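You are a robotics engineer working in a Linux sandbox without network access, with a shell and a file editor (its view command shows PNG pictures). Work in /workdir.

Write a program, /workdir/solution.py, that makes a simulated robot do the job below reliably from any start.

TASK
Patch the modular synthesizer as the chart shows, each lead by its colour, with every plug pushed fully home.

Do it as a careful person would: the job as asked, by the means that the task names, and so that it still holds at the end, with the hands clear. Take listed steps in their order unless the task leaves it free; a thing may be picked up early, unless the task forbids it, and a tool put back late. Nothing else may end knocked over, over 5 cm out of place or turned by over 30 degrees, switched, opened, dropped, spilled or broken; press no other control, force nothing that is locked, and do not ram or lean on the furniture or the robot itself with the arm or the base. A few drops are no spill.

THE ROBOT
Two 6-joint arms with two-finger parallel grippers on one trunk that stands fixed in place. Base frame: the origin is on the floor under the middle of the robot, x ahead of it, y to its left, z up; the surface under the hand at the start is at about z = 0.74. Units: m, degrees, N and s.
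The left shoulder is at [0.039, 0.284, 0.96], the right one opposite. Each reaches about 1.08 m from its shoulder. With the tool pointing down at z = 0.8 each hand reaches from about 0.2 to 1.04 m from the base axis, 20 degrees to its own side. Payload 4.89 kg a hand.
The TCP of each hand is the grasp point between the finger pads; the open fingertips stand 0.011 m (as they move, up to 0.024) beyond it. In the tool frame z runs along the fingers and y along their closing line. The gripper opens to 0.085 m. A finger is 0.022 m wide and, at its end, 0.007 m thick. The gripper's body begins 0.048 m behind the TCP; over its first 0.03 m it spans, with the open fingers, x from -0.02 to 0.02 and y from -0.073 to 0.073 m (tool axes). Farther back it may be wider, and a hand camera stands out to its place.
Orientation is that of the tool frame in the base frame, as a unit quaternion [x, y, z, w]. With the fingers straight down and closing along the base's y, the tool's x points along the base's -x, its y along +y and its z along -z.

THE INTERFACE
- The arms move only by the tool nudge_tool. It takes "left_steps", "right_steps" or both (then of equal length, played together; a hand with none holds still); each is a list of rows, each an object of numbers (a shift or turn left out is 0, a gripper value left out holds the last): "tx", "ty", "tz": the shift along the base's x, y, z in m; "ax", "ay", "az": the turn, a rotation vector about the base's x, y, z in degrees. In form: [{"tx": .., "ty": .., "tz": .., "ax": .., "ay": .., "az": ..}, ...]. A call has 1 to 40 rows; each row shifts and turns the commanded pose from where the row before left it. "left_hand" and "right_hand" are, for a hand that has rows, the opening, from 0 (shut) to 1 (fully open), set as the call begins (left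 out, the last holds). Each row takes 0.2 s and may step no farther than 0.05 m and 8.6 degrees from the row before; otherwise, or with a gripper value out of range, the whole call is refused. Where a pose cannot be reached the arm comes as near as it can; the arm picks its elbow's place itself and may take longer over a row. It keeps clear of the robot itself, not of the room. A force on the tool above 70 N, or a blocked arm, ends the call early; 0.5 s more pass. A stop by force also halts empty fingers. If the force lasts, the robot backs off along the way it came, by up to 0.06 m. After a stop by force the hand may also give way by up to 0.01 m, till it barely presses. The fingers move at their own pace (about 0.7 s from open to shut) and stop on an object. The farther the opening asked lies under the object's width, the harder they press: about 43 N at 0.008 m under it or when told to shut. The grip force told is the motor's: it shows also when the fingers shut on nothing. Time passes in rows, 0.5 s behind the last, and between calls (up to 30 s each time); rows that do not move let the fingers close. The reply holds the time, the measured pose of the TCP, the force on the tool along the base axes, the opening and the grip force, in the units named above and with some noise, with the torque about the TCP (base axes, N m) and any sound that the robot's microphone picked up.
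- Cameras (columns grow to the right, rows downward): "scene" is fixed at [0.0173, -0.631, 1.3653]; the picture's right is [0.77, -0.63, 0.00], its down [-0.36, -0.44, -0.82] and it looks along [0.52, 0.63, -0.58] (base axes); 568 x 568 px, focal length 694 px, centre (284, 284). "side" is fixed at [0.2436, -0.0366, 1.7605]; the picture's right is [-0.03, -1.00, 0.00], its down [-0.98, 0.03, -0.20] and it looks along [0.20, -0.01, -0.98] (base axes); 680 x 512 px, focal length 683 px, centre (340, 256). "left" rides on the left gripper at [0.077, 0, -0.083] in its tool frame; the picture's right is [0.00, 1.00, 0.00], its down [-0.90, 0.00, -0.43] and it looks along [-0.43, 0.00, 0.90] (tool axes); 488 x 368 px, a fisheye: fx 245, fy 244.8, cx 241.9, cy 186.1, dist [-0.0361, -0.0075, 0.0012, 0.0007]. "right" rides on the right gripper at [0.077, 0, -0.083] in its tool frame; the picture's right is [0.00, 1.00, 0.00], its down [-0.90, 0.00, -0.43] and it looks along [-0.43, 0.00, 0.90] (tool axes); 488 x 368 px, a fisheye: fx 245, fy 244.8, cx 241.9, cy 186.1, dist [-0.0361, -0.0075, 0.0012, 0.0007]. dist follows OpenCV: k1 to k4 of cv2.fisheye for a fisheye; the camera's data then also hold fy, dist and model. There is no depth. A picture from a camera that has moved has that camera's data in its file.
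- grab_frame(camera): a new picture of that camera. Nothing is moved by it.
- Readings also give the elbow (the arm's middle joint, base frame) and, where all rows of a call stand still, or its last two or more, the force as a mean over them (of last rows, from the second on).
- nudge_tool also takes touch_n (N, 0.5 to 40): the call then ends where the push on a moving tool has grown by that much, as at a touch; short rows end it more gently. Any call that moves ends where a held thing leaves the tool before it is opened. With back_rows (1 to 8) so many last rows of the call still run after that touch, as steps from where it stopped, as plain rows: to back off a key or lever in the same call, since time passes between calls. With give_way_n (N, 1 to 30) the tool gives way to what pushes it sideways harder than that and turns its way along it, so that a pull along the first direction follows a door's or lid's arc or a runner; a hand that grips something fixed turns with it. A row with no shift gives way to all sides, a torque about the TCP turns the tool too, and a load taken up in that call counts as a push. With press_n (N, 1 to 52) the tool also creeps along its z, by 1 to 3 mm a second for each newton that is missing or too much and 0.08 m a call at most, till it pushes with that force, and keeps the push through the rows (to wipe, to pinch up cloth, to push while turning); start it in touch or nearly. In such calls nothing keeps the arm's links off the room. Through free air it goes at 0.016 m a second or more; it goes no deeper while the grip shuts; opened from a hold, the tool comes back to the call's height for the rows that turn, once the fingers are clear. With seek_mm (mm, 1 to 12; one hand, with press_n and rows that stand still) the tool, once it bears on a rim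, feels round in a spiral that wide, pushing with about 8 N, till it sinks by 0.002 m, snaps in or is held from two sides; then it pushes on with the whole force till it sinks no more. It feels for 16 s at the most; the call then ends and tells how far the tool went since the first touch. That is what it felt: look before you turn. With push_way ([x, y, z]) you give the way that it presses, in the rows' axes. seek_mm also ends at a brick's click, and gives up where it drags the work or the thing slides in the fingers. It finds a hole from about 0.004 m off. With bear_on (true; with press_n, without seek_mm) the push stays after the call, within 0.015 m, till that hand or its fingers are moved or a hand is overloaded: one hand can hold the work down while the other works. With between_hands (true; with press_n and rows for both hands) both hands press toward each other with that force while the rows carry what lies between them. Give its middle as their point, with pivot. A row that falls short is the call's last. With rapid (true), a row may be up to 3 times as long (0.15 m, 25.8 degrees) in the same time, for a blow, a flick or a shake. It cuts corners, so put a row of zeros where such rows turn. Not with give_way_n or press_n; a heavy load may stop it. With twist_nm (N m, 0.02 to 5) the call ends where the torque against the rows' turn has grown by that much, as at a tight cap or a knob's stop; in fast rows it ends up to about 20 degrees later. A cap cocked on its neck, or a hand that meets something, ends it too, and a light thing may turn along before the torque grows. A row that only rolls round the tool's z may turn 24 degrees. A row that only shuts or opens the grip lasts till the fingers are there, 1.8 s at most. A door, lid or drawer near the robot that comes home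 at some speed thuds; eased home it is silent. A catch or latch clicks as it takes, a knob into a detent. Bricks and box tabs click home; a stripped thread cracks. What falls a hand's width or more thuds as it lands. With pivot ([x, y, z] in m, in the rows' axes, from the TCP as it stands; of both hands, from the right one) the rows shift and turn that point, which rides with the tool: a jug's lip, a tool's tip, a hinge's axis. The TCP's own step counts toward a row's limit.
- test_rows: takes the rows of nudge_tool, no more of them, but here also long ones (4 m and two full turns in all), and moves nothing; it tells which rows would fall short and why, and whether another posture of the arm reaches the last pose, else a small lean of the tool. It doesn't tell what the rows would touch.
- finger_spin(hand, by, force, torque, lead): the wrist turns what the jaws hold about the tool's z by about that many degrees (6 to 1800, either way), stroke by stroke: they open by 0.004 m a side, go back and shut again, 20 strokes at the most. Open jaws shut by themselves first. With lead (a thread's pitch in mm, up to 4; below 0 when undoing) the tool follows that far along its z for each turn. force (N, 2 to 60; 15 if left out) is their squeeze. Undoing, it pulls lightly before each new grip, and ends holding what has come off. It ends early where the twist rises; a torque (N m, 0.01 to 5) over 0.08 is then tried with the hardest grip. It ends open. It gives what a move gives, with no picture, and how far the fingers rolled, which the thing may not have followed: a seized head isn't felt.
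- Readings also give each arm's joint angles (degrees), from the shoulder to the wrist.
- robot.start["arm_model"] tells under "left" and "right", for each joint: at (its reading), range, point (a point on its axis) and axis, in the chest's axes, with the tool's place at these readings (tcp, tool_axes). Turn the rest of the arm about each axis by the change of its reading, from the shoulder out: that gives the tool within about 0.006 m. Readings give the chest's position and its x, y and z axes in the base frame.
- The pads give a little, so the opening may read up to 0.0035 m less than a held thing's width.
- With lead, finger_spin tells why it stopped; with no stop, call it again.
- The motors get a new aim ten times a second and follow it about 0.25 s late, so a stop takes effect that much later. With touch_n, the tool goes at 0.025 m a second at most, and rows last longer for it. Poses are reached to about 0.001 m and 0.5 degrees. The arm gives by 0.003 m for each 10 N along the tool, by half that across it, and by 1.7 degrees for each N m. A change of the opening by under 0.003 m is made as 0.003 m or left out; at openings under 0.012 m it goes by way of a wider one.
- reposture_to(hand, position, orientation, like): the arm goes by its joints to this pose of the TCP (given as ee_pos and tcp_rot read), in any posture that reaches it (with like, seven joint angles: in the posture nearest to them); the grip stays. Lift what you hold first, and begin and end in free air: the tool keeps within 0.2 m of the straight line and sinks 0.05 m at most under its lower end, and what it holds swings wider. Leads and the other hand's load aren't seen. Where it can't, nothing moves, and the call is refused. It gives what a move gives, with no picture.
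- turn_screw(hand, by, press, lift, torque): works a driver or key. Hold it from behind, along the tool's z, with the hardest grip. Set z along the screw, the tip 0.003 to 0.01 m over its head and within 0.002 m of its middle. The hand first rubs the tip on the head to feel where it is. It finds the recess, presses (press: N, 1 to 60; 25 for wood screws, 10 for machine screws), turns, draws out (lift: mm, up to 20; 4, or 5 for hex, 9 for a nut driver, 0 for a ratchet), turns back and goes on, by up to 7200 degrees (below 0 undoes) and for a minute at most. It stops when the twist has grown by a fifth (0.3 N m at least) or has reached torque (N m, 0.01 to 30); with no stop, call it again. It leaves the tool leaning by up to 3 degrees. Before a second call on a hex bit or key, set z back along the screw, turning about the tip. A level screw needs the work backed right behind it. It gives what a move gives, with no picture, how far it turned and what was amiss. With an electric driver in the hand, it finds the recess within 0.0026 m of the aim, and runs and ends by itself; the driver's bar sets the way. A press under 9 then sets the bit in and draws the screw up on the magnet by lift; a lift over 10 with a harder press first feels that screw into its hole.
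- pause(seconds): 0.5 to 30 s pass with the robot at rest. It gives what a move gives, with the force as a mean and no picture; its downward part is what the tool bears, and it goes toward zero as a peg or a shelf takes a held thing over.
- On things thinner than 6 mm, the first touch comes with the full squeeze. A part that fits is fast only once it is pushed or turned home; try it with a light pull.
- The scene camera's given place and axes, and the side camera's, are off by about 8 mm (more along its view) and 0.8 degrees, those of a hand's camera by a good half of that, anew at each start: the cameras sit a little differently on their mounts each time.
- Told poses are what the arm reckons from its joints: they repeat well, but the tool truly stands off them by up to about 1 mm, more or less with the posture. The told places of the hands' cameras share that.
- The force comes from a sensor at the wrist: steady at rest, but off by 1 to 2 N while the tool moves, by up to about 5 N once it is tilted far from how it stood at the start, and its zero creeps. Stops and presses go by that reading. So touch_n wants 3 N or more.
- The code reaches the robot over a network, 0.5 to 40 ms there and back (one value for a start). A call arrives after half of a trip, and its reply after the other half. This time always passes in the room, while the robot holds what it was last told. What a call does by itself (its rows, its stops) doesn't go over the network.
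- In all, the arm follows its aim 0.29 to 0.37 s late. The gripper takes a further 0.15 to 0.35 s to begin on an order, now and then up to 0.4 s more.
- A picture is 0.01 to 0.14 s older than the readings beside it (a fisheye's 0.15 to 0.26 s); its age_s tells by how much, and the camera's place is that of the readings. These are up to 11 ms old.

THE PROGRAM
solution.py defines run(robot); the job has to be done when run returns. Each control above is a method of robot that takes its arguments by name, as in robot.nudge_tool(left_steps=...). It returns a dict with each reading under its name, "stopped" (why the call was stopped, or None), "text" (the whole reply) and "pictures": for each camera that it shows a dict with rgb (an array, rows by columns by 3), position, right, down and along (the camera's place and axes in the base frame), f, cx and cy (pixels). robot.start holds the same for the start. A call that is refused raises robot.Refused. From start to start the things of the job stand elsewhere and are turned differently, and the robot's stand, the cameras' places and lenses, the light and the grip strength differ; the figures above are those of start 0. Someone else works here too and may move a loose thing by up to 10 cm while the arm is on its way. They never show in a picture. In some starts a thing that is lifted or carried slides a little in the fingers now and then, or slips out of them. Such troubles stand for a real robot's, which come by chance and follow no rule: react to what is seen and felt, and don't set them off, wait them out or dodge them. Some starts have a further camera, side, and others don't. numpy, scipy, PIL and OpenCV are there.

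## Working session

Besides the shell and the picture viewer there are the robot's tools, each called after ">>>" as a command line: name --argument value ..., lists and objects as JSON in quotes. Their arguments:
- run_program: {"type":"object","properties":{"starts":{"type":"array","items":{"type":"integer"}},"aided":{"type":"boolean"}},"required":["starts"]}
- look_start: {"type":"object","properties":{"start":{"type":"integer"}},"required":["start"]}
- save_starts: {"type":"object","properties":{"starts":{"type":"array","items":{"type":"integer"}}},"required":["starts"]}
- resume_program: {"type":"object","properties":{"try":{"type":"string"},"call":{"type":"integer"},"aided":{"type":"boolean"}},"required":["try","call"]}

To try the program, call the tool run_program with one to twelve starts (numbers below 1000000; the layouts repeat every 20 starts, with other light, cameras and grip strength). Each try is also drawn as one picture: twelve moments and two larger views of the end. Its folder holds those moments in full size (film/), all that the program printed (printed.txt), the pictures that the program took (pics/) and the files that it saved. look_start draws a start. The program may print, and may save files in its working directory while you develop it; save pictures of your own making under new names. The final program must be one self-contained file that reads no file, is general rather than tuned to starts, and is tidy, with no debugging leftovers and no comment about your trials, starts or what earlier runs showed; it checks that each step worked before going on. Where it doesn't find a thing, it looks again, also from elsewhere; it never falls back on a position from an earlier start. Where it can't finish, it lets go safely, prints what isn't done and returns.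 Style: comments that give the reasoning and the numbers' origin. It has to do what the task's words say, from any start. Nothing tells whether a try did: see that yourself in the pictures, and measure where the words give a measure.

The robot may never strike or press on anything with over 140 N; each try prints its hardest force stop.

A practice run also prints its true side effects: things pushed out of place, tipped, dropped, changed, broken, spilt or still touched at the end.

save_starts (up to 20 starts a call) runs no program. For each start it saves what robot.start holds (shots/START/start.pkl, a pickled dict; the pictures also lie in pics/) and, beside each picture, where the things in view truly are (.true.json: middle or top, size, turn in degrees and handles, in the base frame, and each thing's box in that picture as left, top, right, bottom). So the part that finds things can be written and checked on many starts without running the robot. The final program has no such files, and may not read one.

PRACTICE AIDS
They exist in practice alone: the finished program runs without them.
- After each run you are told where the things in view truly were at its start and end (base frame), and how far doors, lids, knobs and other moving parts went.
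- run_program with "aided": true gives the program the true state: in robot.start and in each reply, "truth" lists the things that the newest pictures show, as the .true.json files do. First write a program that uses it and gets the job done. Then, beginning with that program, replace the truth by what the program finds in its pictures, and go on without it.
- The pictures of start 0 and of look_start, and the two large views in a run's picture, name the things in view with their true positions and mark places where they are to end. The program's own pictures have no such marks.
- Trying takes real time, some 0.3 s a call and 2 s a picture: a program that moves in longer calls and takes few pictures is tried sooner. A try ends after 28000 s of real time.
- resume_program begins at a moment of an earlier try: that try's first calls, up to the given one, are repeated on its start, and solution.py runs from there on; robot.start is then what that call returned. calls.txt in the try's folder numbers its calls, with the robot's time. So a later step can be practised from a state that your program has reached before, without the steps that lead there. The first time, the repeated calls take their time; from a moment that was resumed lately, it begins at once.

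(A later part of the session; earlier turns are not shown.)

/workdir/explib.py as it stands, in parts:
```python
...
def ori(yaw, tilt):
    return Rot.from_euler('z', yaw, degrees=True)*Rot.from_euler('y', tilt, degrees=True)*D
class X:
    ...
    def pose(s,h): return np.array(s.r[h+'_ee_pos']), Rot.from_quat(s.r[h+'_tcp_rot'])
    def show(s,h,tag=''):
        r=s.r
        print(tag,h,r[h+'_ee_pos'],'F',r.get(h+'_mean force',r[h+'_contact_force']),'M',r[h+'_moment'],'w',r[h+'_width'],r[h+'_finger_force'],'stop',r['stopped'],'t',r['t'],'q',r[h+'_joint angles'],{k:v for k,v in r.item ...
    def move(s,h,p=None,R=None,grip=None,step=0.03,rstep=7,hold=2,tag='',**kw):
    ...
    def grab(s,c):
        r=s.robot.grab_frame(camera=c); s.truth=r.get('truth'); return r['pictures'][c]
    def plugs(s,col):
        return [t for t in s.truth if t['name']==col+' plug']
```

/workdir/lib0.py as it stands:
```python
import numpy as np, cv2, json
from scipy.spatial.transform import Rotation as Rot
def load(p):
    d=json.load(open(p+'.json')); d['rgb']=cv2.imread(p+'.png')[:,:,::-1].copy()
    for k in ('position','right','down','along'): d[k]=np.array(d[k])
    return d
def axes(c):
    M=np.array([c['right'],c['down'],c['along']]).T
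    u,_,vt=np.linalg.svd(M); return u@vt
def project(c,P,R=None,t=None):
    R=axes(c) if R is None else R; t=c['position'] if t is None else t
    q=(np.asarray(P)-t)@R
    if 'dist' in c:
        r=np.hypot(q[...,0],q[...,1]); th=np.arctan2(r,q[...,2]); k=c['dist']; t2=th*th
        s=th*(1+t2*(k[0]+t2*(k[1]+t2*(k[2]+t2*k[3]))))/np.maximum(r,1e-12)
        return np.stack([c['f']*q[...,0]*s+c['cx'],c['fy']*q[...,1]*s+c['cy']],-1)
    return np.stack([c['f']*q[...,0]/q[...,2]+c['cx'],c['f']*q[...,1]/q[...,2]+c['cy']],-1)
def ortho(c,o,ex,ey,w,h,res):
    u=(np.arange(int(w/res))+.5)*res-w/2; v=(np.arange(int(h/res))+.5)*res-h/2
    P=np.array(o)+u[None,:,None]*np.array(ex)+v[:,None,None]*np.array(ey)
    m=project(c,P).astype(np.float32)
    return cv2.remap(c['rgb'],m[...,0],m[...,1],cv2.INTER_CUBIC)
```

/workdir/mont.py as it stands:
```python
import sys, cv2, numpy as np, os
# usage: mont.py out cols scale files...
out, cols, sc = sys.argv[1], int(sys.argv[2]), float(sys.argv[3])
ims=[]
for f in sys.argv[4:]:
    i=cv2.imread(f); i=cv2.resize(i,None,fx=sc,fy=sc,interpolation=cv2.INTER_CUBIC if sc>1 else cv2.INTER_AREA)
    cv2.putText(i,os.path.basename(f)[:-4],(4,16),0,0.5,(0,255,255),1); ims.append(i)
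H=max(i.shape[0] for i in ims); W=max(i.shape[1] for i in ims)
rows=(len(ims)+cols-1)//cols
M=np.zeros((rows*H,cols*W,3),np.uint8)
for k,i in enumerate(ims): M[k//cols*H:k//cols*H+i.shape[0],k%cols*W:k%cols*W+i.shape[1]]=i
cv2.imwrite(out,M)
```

View /workdir/v/a.png

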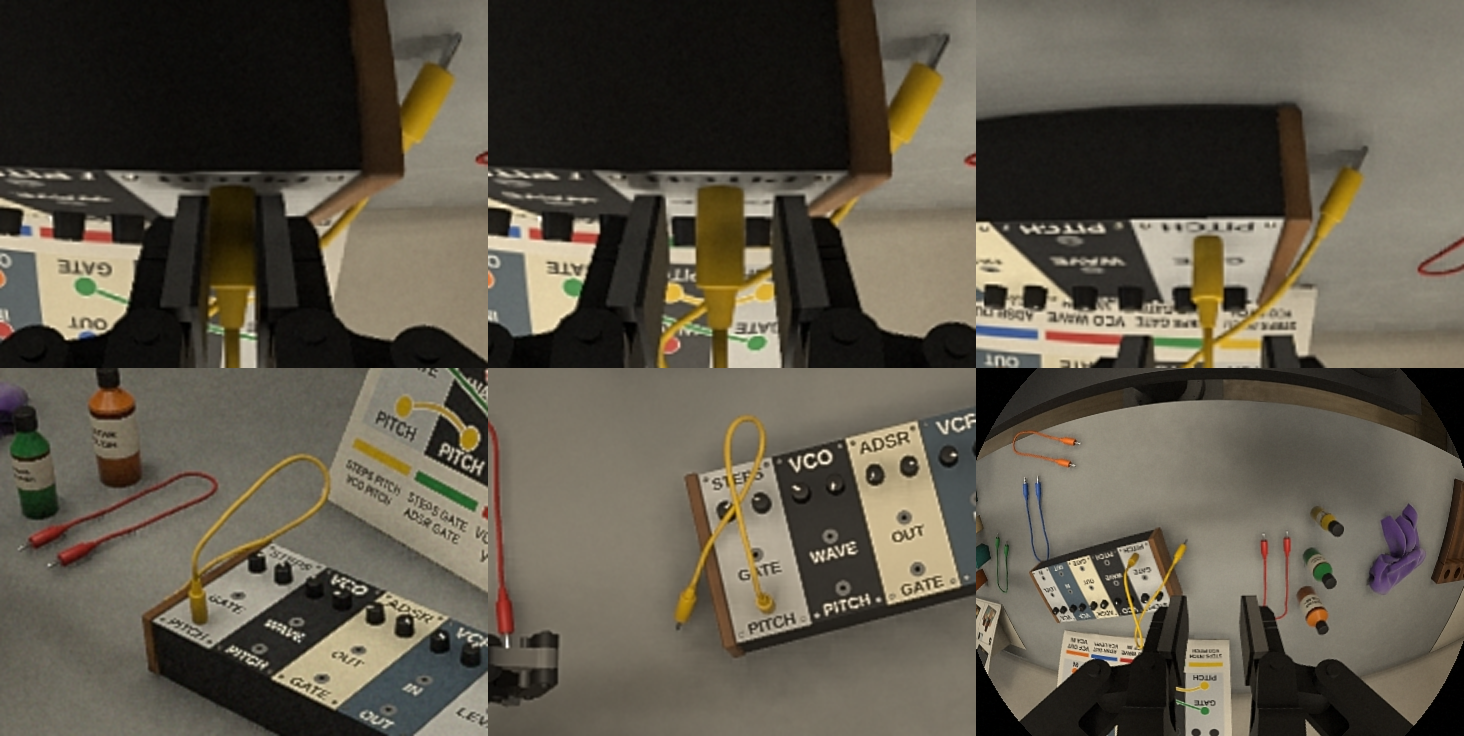

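```bash
cd /workdir
cat > e4.py <<'E'
def pl(x,c):
    return [(t['centre'],t['yaw'],t['tilt']) for t in x.plugs(c)]
def run(robot):
    x=X(robot)
    x.move('left',[0.38,0.10,1.12],ori(-40,-45),step=0.02)
    for k in range(6):
        x.grab('side'); print(x.r['t'],pl(x,'yellow')); x.r=robot.pause(seconds=0.5)
    x.move('right',[0.36,-0.14,1.0],ori(50,-45),grip=0.5)
    x.grab('scene'); x.grab('side'); x.grab('right'); x.grab('left'); print(pl(x,'yellow'))
    x.move('left',[0.38,0.10,1.18],ori(-40,0),step=0.02)
    for k in range(3):
        x.grab('side'); print(x.r['t'],pl(x,'yellow')); x.r=robot.pause(seconds=0.5)
    x.grab('scene'); x.grab('right');
    # views of the left gripper
    x.move('left',[0.40,0.10,1.10],ori(0,0),step=0.02)
    x.move('right',[0.40,-0.08,1.13],ori(90,-65),grip=1.0); x.grab('right'); x.grab('scene')
    x.move('left',[0.40,0.10,1.10],ori(-90,0),step=0.02); x.grab('right')
    x.move('left',[0.40,0.10,1.10],ori(90,0),step=0.02); x.grab('right')
E
cat explib.py e4.py > solution.py
```

```text
(no output)
```

>>> resume_program --try "runs/003_start0" --call 14 --aided true

```text
start 0: the program ran to its end; ended at 51 s after 35 calls; force stops 0; side effects: ms yellow lead a is still touched; picture: runs/006_start0/film.png
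truly, at the start (base frame, m): yellow lead middle [0.35, 0.212, 0.743]; yellow plug middle [0.251, 0.189, 0.746], turned -66.0 degrees; yellow plug middle [0.268, 0.153, 0.746], turned -66.0 degrees; green lead middle [0.513, -0.376, 0.743]; green plug middle [0.438, -0.306, 0.746], turned -122.0 degrees; green plug middle [0.417, -0.34, 0.746], turned -122.0 degrees; red lead middle [0.537, 0.312, 0.743]; red plug middle [0.435, 0.32, 0.746], turned -83.0 degrees; red plug middle [0.44, 0.28, 0.746], turned -83.0 degrees; blue lead middle [0.409, -0.173, 0.743]; blue plug middle [0.312, -0.142, 0.746], turned -96.0 degrees; blue plug middle [0.308, -0.182, 0.746], turned -96.0 degrees; orange lead middle [0.223, -0.15, 0.743]; orange plug middle [0.277, -0.064, 0.746], turned 159.0 degrees; orange plug middle [0.24, -0.05, 0.746], turned 159.0 degrees; polish bottle middle [0.545, 0.375, 0.795], turned -75.0 degrees
truly, at the end (base frame, m): yellow lead middle [0.401, 0.146, 0.976]; yellow plug middle [0.4, 0.103, 1.074], turned -1.0 degrees; yellow plug middle [0.433, 0.109, 0.815], turned 136.0 degrees; green lead middle [0.513, -0.376, 0.743]; green plug middle [0.438, -0.306, 0.746], turned -122.0 degrees; green plug middle [0.417, -0.34, 0.746], turned -122.0 degrees; red lead middle [0.537, 0.312, 0.743]; red plug middle [0.435, 0.32, 0.746], turned -83.0 degrees; red plug middle [0.44, 0.28, 0.746], turned -83.0 degrees; blue lead middle [0.409, -0.173, 0.743]; blue plug middle [0.312, -0.142, 0.746], turned -96.0 degrees; blue plug middle [0.308, -0.182, 0.746], turned -96.0 degrees; orange lead middle [0.223, -0.15, 0.743]; orange plug middle [0.277, -0.064, 0.746], turned 159.0 degrees; orange plug middle [0.24, -0.05, 0.746], turned 159.0 degrees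; modular synthesizer middle [0.503, -0.025, 0.772], turned -77.0 degrees
 left [0.3796, 0.0997, 1.12] F [1.3, -2.01, -0.98] M [0.06, 0.11, 0.04] w 0.012 42.9 stop None t 20.9 q [19.8, -28.1, 0.0, 134.9, 150.3, 75.9, -14.4] {}
20.9 [([0.395, 0.087, 1.104], -130.0, 0), ([0.426, 0.019, 0.872], 10.0, 6)]
22.0 [([0.395, 0.087, 1.104], -130.0, 0), ([0.423, 0.035, 0.867], 11.0, 4)]
23.1 [([0.395, 0.087, 1.104], -130.0, 0), ([0.421, 0.042, 0.864], 12.0, 4)]
24.1 [([0.395, 0.087, 1.104], -130.0, 0), ([0.419, 0.047, 0.862], 12.0, 4)]
25.2 [([0.395, 0.087, 1.104], -130.0, 0), ([0.419, 0.048, 0.862], 12.0, 4)]
26.2 [([0.395, 0.087, 1.104], -130.0, 0), ([0.419, 0.048, 0.862], 12.0, 4)]
 right [0.3597, -0.1405, 1.0002] F [0.3, 0.83, -0.58] M [0.12, -0.03, 0.01] w 0.0427 0.0 stop None t 30.3 q [4.3, -29.5, 0.0, 152.9, 158.4, 59.7, -35.9] {}
[([0.395, 0.087, 1.104], -130.0, 0), ([0.419, 0.048, 0.862], 12.0, 4)]
 left [0.3801, 0.0993, 1.1795] F [-0.54, 0.13, -0.08] M [0.04, -0.02, -0.01] w 0.012 43.4 stop None t 32.9 q [28.0, -7.8, 0.0, 91.9, 84.3, 90.2, -11.9] {}
32.9 [([0.383, 0.098, 1.154], -130.0, 45), ([0.414, 0.055, 0.884], 22.0, 3)]
34.0 [([0.382, 0.098, 1.155], -130.0, 45), ([0.414, 0.056, 0.884], 22.0, 3)]
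35.0 [([0.382, 0.098, 1.155], -130.0, 45), ([0.414, 0.056, 0.884], 22.0, 3)]
 left [0.4005, 0.1005, 1.0994] F [-0.02, 0.01, -0.31] M [-0.01, -0.07, 0.0] w 0.012 42.6 stop None t 38.4 q [26.3, -5.7, 0.0, 101.7, 95.8, 89.7, 26.2] {}
 right [0.4, -0.0793, 1.1302] F [-0.93, -0.52, -0.74] M [0.28, -0.02, -0.09] w 0.0852 0.1 stop None t 40.9 q [-2.2, -18.9, 0.0, 127.1, 103.9, 25.0, -94.8] {}
 left [0.4006, 0.1004, 1.099] F [0.18, -0.04, 0.03] M [0.0, -0.02, 0.0] w 0.012 42.6 stop None t 44.6 q [26.5, -5.6, 0.0, 101.7, 95.9, 90.0, -63.2] {}
 left [0.4003, 0.1, 1.0994] F [-0.26, -0.09, -0.16] M [0.02, -0.07, 0.0] w 0.012 42.4 stop None t 50.9 q [26.5, -5.5, 0.0, 101.5, 95.6, 89.9, 116.2] {}
```

```bash
cd /workdir/runs/006_start0/pics; ls *.png | tr '\n' ' '; python3 - <<'E'
import cv2, numpy as np, glob
L=sorted(glob.glob('*left.png')); S=sorted(glob.glob('*scene.png')); R=sorted(glob.glob('*right.png')); D=sorted(glob.glob('*side.png'))
import os
os.system('python3 /workdir/mont.py /workdir/v/a.png 3 1 '+' '.join([S[-3],S[-2],S[-1],R[-5],R[-4],L[-1]]))
ims=[cv2.resize((255*(cv2.imread(f)/255.)**0.6).astype(np.uint8)[60:,60:428],None,fx=1.5,fy=1.5,interpolation=cv2.INTER_CUBIC)[::-1,::-1] for f in R[-3:]]
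cv2.imwrite('/workdir/v/b.png',np.hstack(ims))
E
```

```text
020_side.png 022_side.png 025_side.png 027_side.png 029_side.png 031_side.png 035_scene.png 036_side.png 037_right.png 038_left.png 040_side.png 042_side.png 044_side.png 047_scene.png 048_right.png 051_right.png 052_scene.png 054_right.png 057_right.png 
```

View /workdir/v/a.png

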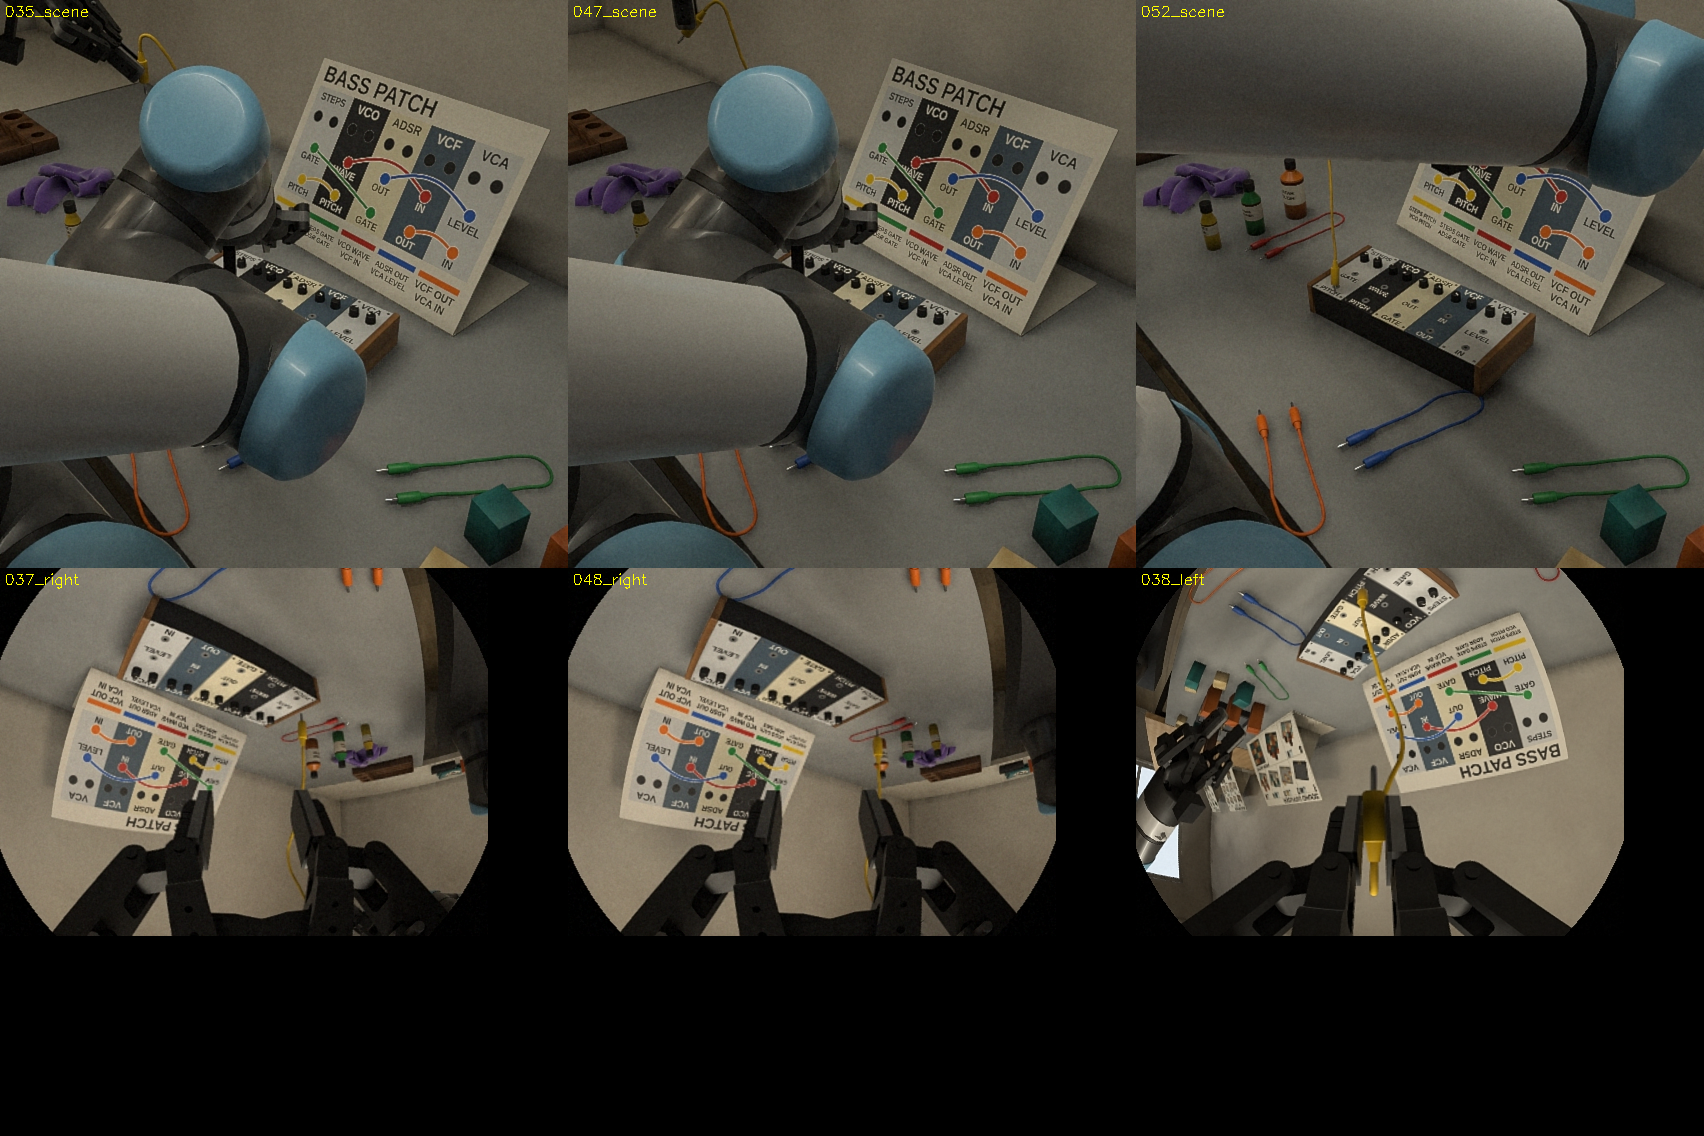

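View /workdir/v/b.png

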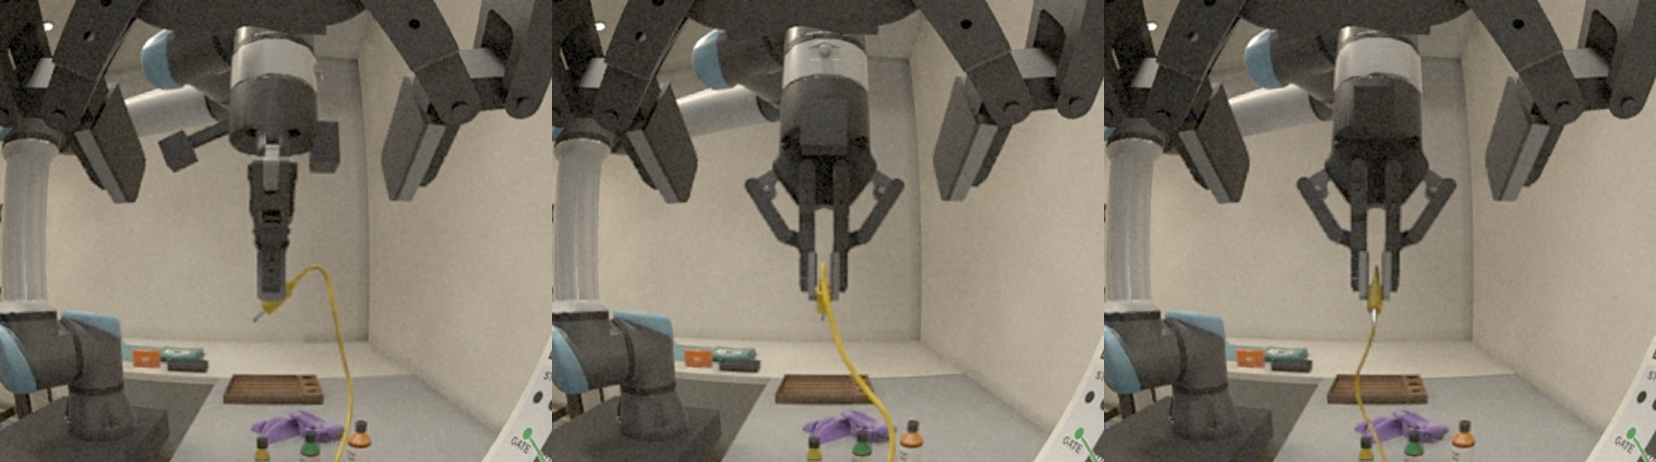

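```bash
cd /workdir && python3 - <<'E'
from lib0 import *
ims=[]
for n,c in (('051',[0.4005,0.1005,1.0994]),('054',[0.4006,0.1004,1.099])):
    im=ortho(load(f'runs/006_start0/pics/{n}_right'),np.array(c)+[0,0,0.09],[1,0,0],[0,0,-1],0.30,0.30,0.0004)
    im=(255*(im/255.)**0.6).astype(np.uint8)
    for k in range(-14,15,2):
        u=int((k*0.01+0.15)/0.0004); cv2.line(im,(u,0),(u,750),(255,0,0) if k==0 else (0,255,255),1); cv2.putText(im,str(k),(u+2,12),0,0.4,(255,0,0))
    for k in range(-4,24,2):
        v=int((0.24-k*0.01)/0.0004); cv2.line(im,(0,v),(750,v),(255,0,0) if k==0 else (0,255,255),1); cv2.putText(im,str(k),(2,v-2),0,0.4,(255,0,0))
    ims.append(im)
cv2.imwrite('v/a.png',np.hstack(ims)[:,:,::-1])
E
```

```text
(no output)
```

View /workdir/v/a.png

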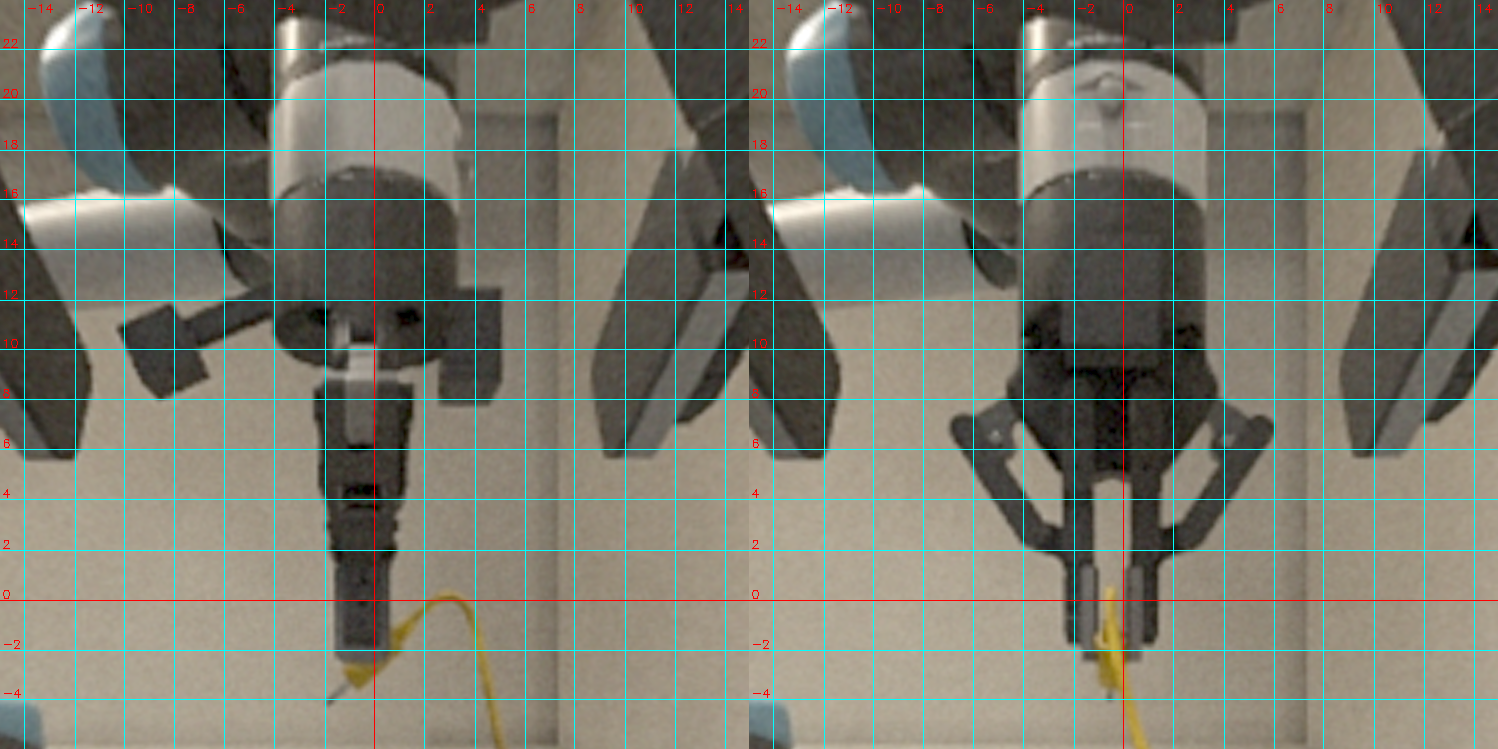

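```bash
cd /workdir
cat > e5.py <<'E'
def run(robot):
    x=X(robot)
    J=np.array([0.4150,0.0700,0.8325])  # TCP with the tip level with the jack's top
    x.move('left',J+[0,0,0.01],step=0.01)
    def heard(r): return [l for l in r['text'].split('\n') if not l.startswith(('left_','right_','chest','t:','left joints'))]
    for d in [(1,0),(-1,0),(0,1),(0,-1),(1.6,0),(-1.6,0),(0,1.6),(0,-1.6),(2.3,0),(-2.3,0),(0,2.3),(0,-2.3),(3.2,0),(0,3.2)]:
        P=J+np.r_[d,0]*1e-3
        for k in range(2): x.r=robot.nudge_tool(left_steps=[dict(zip(('tx','ty','tz'),map(float,P+[0,0,0.003]-x.pose('left')[0]))),{'tx':0.},{'tx':0.}])
        p0=x.pose('left')[0]; f0=np.array(x.r['left_mean force'])
        x.r=robot.nudge_tool(left_steps=[{'tz':-0.001}]*8+[{'tx':0.}]*3)
        print(d,((p0-J)*1e3).round(1),((x.pose('left')[0]-J)*1e3).round(1),(np.array(x.r['left_mean force'])-f0).round(1),heard(x.r))
        x.r=robot.nudge_tool(left_steps=[{'tz':0.002}]*4+[{'tx':0.}]*1)
    for d in [(3,0),(0,-3.5)]:
        P=J+np.r_[d,0]*1e-3
        x.move('left',P+[0,0,0.002])
        x.r=robot.nudge_tool(left_steps=[{'tx':0.}]*3,press_n=8,seek_mm=5,push_way=[0,0,-1])
        print(d,x.r['t'],((x.pose('left')[0]-J)*1e3).round(1),x.r['stopped'],heard(x.r)); x.grab('left'); print(x.plugs('yellow')[0])
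        x.r=robot.nudge_tool(left_steps=[{'tz':0.002}]*8+[{'tx':0.}]*1)
    x.move('left',J+[0,0,0.002])
    x.r=robot.nudge_tool(left_steps=[{'tz':-0.001}]*26+[{'tx':0.}]*3); x.show('left'); print(heard(x.r))
    x.r=robot.nudge_tool(left_steps=[{'tz':0.001}]*8+[{'tx':0.}]*3); x.show('left')
    for k in range(14):
        x.r=robot.nudge_tool(left_steps=[{'tz':0.001}]+[{'tx':0.}]*3); x.grab('left')
        print(x.r['left_ee_pos'],x.r['left_mean force'],[t['centre'] for t in x.truth if t['name'] in('yellow plug','modular synthesizer')],heard(x.r))
E
cat explib.py e5.py > solution.py
```

```text
(no output)
```

>>> resume_program --try "runs/004_start0" --call 22 --aided true

```text
start 0: the program ran to its end; ended at 194 s after 96 calls; force stops 0; side effects: ms yellow lead a is still touched; ms yellow lead is still touched; picture: runs/007_start0/film.png
truly, at the start (base frame, m): yellow lead middle [0.35, 0.212, 0.743]; yellow plug middle [0.251, 0.189, 0.746], turned -66.0 degrees; yellow plug middle [0.268, 0.153, 0.746], turned -66.0 degrees; green lead middle [0.513, -0.376, 0.743]; green plug middle [0.438, -0.306, 0.746], turned -122.0 degrees; green plug middle [0.417, -0.34, 0.746], turned -122.0 degrees; red lead middle [0.537, 0.312, 0.743]; red plug middle [0.435, 0.32, 0.746], turned -83.0 degrees; red plug middle [0.44, 0.28, 0.746], turned -83.0 degrees; blue lead middle [0.409, -0.173, 0.743]; blue plug middle [0.312, -0.142, 0.746], turned -96.0 degrees; blue plug middle [0.308, -0.182, 0.746], turned -96.0 degrees; orange lead middle [0.223, -0.15, 0.743]; orange plug middle [0.277, -0.064, 0.746], turned 159.0 degrees; orange plug middle [0.24, -0.05, 0.746], turned 159.0 degrees; polish bottle middle [0.545, 0.375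, 0.795], turned -75.0 degrees
truly, at the end (base frame, m): yellow lead middle [0.461, 0.072, 0.853]; yellow plug middle [0.439, 0.076, 0.818], turned -81.0 degrees; yellow plug middle [0.446, 0.148, 0.759], turned -19.0 degrees; green lead middle [0.513, -0.376, 0.743]; green plug middle [0.438, -0.306, 0.746], turned -122.0 degrees; green plug middle [0.417, -0.34, 0.746], turned -122.0 degrees; red lead middle [0.537, 0.312, 0.743]; red plug middle [0.435, 0.32, 0.746], turned -83.0 degrees; red plug middle [0.44, 0.28, 0.746], turned -83.0 degrees; blue lead middle [0.409, -0.173, 0.743]; blue plug middle [0.312, -0.142, 0.746], turned -96.0 degrees; blue plug middle [0.308, -0.182, 0.746], turned -96.0 degrees; orange lead middle [0.223, -0.15, 0.743]; orange plug middle [0.277, -0.064, 0.746], turned 159.0 degrees; orange plug middle [0.24, -0.05, 0.746], turned 159.0 degrees; modular synthesizer middle [0.503, -0.025, 0.772], turned -77.0 degrees
nded pose is now the measured one ['the left tool went since the first touch: [0.0034, 0.0009, -0.0049]', 'stopped in row 3 (left hand): it sank and bears again, or is held from two sides; the commanded pose is now the measured one']
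{'name': 'yellow plug', 'centre': [0.442, 0.073, 0.811], 'size': [0.012, 0.012, 0.049], 'yaw': -80.0, 'tilt': 43, 'foot_top_z': [0.788, 0.833]}
 left [0.4152, 0.0705, 0.8347] F [2.4, -2.05, 0.62] M [0.19, 0.36, 0.28] w 0.012 43.0 stop None t 163.7 q [46.4, 29.0, 0.0, 133.8, 190.3, 128.4, 50.1] {}
 left [0.4135, 0.069, 0.8168] F [-3.4, -1.55, 21.88] M [0.34, 0.14, 0.31] w 0.0115 42.7 stop None t 170.2 q [46.9, 32.8, 0.0, 133.7, 194.2, 129.2, 50.4] {}
[]
 left [0.4142, 0.0697, 0.8174] F [1.74, -3.07, 3.59] M [0.19, 0.24, 0.27] w 0.0115 43.0 stop None t 173.0 q [46.6, 32.3, 0.0, 133.7, 193.6, 128.6, 50.1] {}
[0.4149, 0.0705, 0.8175] [2.28, -2.27, 1.5] [[0.439, 0.076, 0.805], [0.446, 0.148, 0.759], [0.503, -0.025, 0.772]] []
[0.415, 0.0704, 0.8187] [2.72, -2.2, 0.38] [[0.439, 0.076, 0.806], [0.446, 0.148, 0.759], [0.503, -0.025, 0.772]] []
[0.4147, 0.0704, 0.8196] [2.54, -2.1, 0.41] [[0.439, 0.076, 0.807], [0.446, 0.148, 0.759], [0.503, -0.025, 0.772]] []
[0.4152, 0.0705, 0.8206] [2.69, -2.0, 0.42] [[0.439, 0.076, 0.808], [0.446, 0.148, 0.759], [0.503, -0.025, 0.772]] []
[0.415, 0.0704, 0.8216] [2.61, -2.01, 0.31] [[0.439, 0.076, 0.809], [0.446, 0.148, 0.759], [0.503, -0.025, 0.772]] []
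[0.415, 0.0705, 0.8224] [2.57, -2.1, 0.31] [[0.439, 0.076, 0.81], [0.446, 0.148, 0.759], [0.503, -0.025, 0.772]] []
[0.4151, 0.0706, 0.8235] [2.48, -2.04, 0.14] [[0.439, 0.077, 0.811], [0.446, 0.148, 0.759], [0.503, -0.025, 0.772]] []
[0.4143, 0.0698, 0.8245] [2.37, -1.88, 0.35] [[0.439, 0.076, 0.812], [0.446, 0.148, 0.759], [0.503, -0.025, 0.772]] []
[0.4146, 0.0696, 0.8255] [2.31, -2.09, 0.27] [[0.439, 0.076, 0.813], [0.446, 0.148, 0.759], [0.503, -0.025, 0.772]] []
[0.4147, 0.0697, 0.8265] [2.33, -1.94, 0.52] [[0.439, 0.076, 0.814], [0.446, 0.148, 0.759], [0.503, -0.025, 0.772]] []
[0.4145, 0.0697, 0.8276] [2.41, -1.95, 0.44] [[0.439, 0.076, 0.815], [0.446, 0.148, 0.759], [0.503, -0.025, 0.772]] []
[0.4146, 0.0699, 0.8285] [2.3, -1.97, 0.38] [[0.439, 0.076, 0.816], [0.446, 0.148, 0.759], [0.503, -0.025, 0.772]] []
[0.4144, 0.07, 0.8292] [2.22, -1.8, 0.39] [[0.439, 0.076, 0.817], [0.446, 0.148, 0.759], [0.503, -0.025, 0.772]] []
[0.4144, 0.0698, 0.8304] [2.31, -1.99, 0.17] [[0.439, 0.076, 0.818], [0.446, 0.148, 0.759], [0.503, -0.025, 0.772]] []
```

```bash
cd /workdir && cut -c1-260 runs/007_start0/printed.txt
```

```text
 left [0.415, 0.0695, 0.8429] F [2.49, -2.34, 0.75] M [0.2, 0.34, 0.28] w 0.012 42.8 stop None t 26.9 q [46.1, 27.0, 0.0, 133.8, 187.9, 127.4, 49.9] {}
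(1, 0) [0.6 0.2 2.7] [ 0.4 -0.2 -3.6] [-1.1  1.   3.9] []
(-1, 0) [-1.5 -0.6  3.1] [-0.5 -0.4 -3.2] [2.5 1.5 5.6] []
(0, 1) [-0.3  1.   3. ] [-0.3  0.2 -2.6] [-2.4 -3.1  6.2] []
(0, -1) [-0.2 -0.9  2.9] [-0.4 -0.7 -3.2] [-1.9  2.4  4.9] []
(1.6, 0) [ 2.1 -0.3  2.7] [ 1.4 -0.5  0. ] [-0.8  1.2 13.2] []
(-1.6, 0) [-1.8  0.3  2.8] [-1.  -0.1 -3. ] [ 2.1 -1.4  4.8] []
(0, 1.6) [0.1 1.4 2.9] [-0.7  0.1 -2.7] [-2.9 -3.2  6.2] []
(0, -1.6) [-0.2 -2.3  3.4] [-0.7 -2.5  0. ] [-1.   1.7 12.3] []
(2.3, 0) [2.5 0.2 3.2] [2.1 0.  0. ] [-0.9  1.4 13.3] []
(-2.3, 0) [-3.   0.4  3.1] [-1.8 -0.3 -3.6] [ 2.9 -0.7  3.7] []
(0, 2.3) [-0.4  2.2  3.6] [-0.8  2.2  0.1] [-2.1 -0.1 13.3] []
(0, -2.3) [ 0.1 -2.   2.3] [-0.3 -2.1  0. ] [-1.1  1.5 12.1] []
(3.2, 0) [ 2.8 -0.5  3.3] [ 2.4 -0.2  0. ] [-2.1 -0.  12.7] []
(0, 3.2) [0.3 3.1 2.7] [-0.3  2.9 -0.1] [-0.5  1.5 13.2] []
 left [0.418, 0.0705, 0.8339] F [2.39, -1.88, 0.52] M [0.21, 0.32, 0.28] w 0.012 43.3 stop None t 126.7 q [45.7, 28.7, 0.0, 133.7, 189.9, 127.2, 49.5] {}
(3, 0) 144.0 [ 7.7 -0.9 -3.2] None ['the left tool went since the first touch: [0.0048, -0.0012, -0.0033]']
{'name': 'yellow plug', 'centre': [0.445, 0.075, 0.814], 'size': [0.012, 0.012, 0.049], 'yaw': -79.0, 'tilt': 25, 'foot_top_z': [0.789, 0.839]}
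 left [0.4153, 0.0665, 0.8352] F [2.47, -2.12, 0.79] M [0.19, 0.42, 0.29] w 0.012 43.2 stop None t 147.7 q [46.4, 28.5, 0.0, 133.3, 188.4, 127.5, 50.6] {}
(0, -3.5) 160.0 [ 3.5 -2.4 -7.9] stopped in row 3 (left hand): it sank and bears again, or is held from two sides; the commanded pose is now the measured one ['the left tool went since the first touch: [0.0034, 0.0009, -0.0049]', 'stopped in row 3 (left hand):
{'name': 'yellow plug', 'centre': [0.442, 0.073, 0.811], 'size': [0.012, 0.012, 0.049], 'yaw': -80.0, 'tilt': 43, 'foot_top_z': [0.788, 0.833]}
 left [0.4152, 0.0705, 0.8347] F [2.4, -2.05, 0.62] M [0.19, 0.36, 0.28] w 0.012 43.0 stop None t 163.7 q [46.4, 29.0, 0.0, 133.8, 190.3, 128.4, 50.1] {}
 left [0.4135, 0.069, 0.8168] F [-3.4, -1.55, 21.88] M [0.34, 0.14, 0.31] w 0.0115 42.7 stop None t 170.2 q [46.9, 32.8, 0.0, 133.7, 194.2, 129.2, 50.4] {}
[]
 left [0.4142, 0.0697, 0.8174] F [1.74, -3.07, 3.59] M [0.19, 0.24, 0.27] w 0.0115 43.0 stop None t 173.0 q [46.6, 32.3, 0.0, 133.7, 193.6, 128.6, 50.1] {}
[0.4149, 0.0705, 0.8175] [2.28, -2.27, 1.5] [[0.439, 0.076, 0.805], [0.446, 0.148, 0.759], [0.503, -0.025, 0.772]] []
[0.415, 0.0704, 0.8187] [2.72, -2.2, 0.38] [[0.439, 0.076, 0.806], [0.446, 0.148, 0.759], [0.503, -0.025, 0.772]] []
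[0.4147, 0.0704, 0.8196] [2.54, -2.1, 0.41] [[0.439, 0.076, 0.807], [0.446, 0.148, 0.759], [0.503, -0.025, 0.772]] []
[0.4152, 0.0705, 0.8206] [2.69, -2.0, 0.42] [[0.439, 0.076, 0.808], [0.446, 0.148, 0.759], [0.503, -0.025, 0.772]] []
[0.415, 0.0704, 0.8216] [2.61, -2.01, 0.31] [[0.439, 0.076, 0.809], [0.446, 0.148, 0.759], [0.503, -0.025, 0.772]] []
[0.415, 0.0705, 0.8224] [2.57, -2.1, 0.31] [[0.439, 0.076, 0.81], [0.446, 0.148, 0.759], [0.503, -0.025, 0.772]] []
[0.4151, 0.0706, 0.8235] [2.48, -2.04, 0.14] [[0.439, 0.077, 0.811], [0.446, 0.148, 0.759], [0.503, -0.025, 0.772]] []
[0.4143, 0.0698, 0.8245] [2.37, -1.88, 0.35] [[0.439, 0.076, 0.812], [0.446, 0.148, 0.759], [0.503, -0.025, 0.772]] []
[0.4146, 0.0696, 0.8255] [2.31, -2.09, 0.27] [[0.439, 0.076, 0.813], [0.446, 0.148, 0.759], [0.503, -0.025, 0.772]] []
[0.4147, 0.0697, 0.8265] [2.33, -1.94, 0.52] [[0.439, 0.076, 0.814], [0.446, 0.148, 0.759], [0.503, -0.025, 0.772]] []
[0.4145, 0.0697, 0.8276] [2.41, -1.95, 0.44] [[0.439, 0.076, 0.815], [0.446, 0.148, 0.759], [0.503, -0.025, 0.772]] []
[0.4146, 0.0699, 0.8285] [2.3, -1.97, 0.38] [[0.439, 0.076, 0.816], [0.446, 0.148, 0.759], [0.503, -0.025, 0.772]] []
[0.4144, 0.07, 0.8292] [2.22, -1.8, 0.39] [[0.439, 0.076, 0.817], [0.446, 0.148, 0.759], [0.503, -0.025, 0.772]] []
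[0.4144, 0.0698, 0.8304] [2.31, -1.99, 0.17] [[0.439, 0.076, 0.818], [0.446, 0.148, 0.759], [0.503, -0.025, 0.772]] []
```

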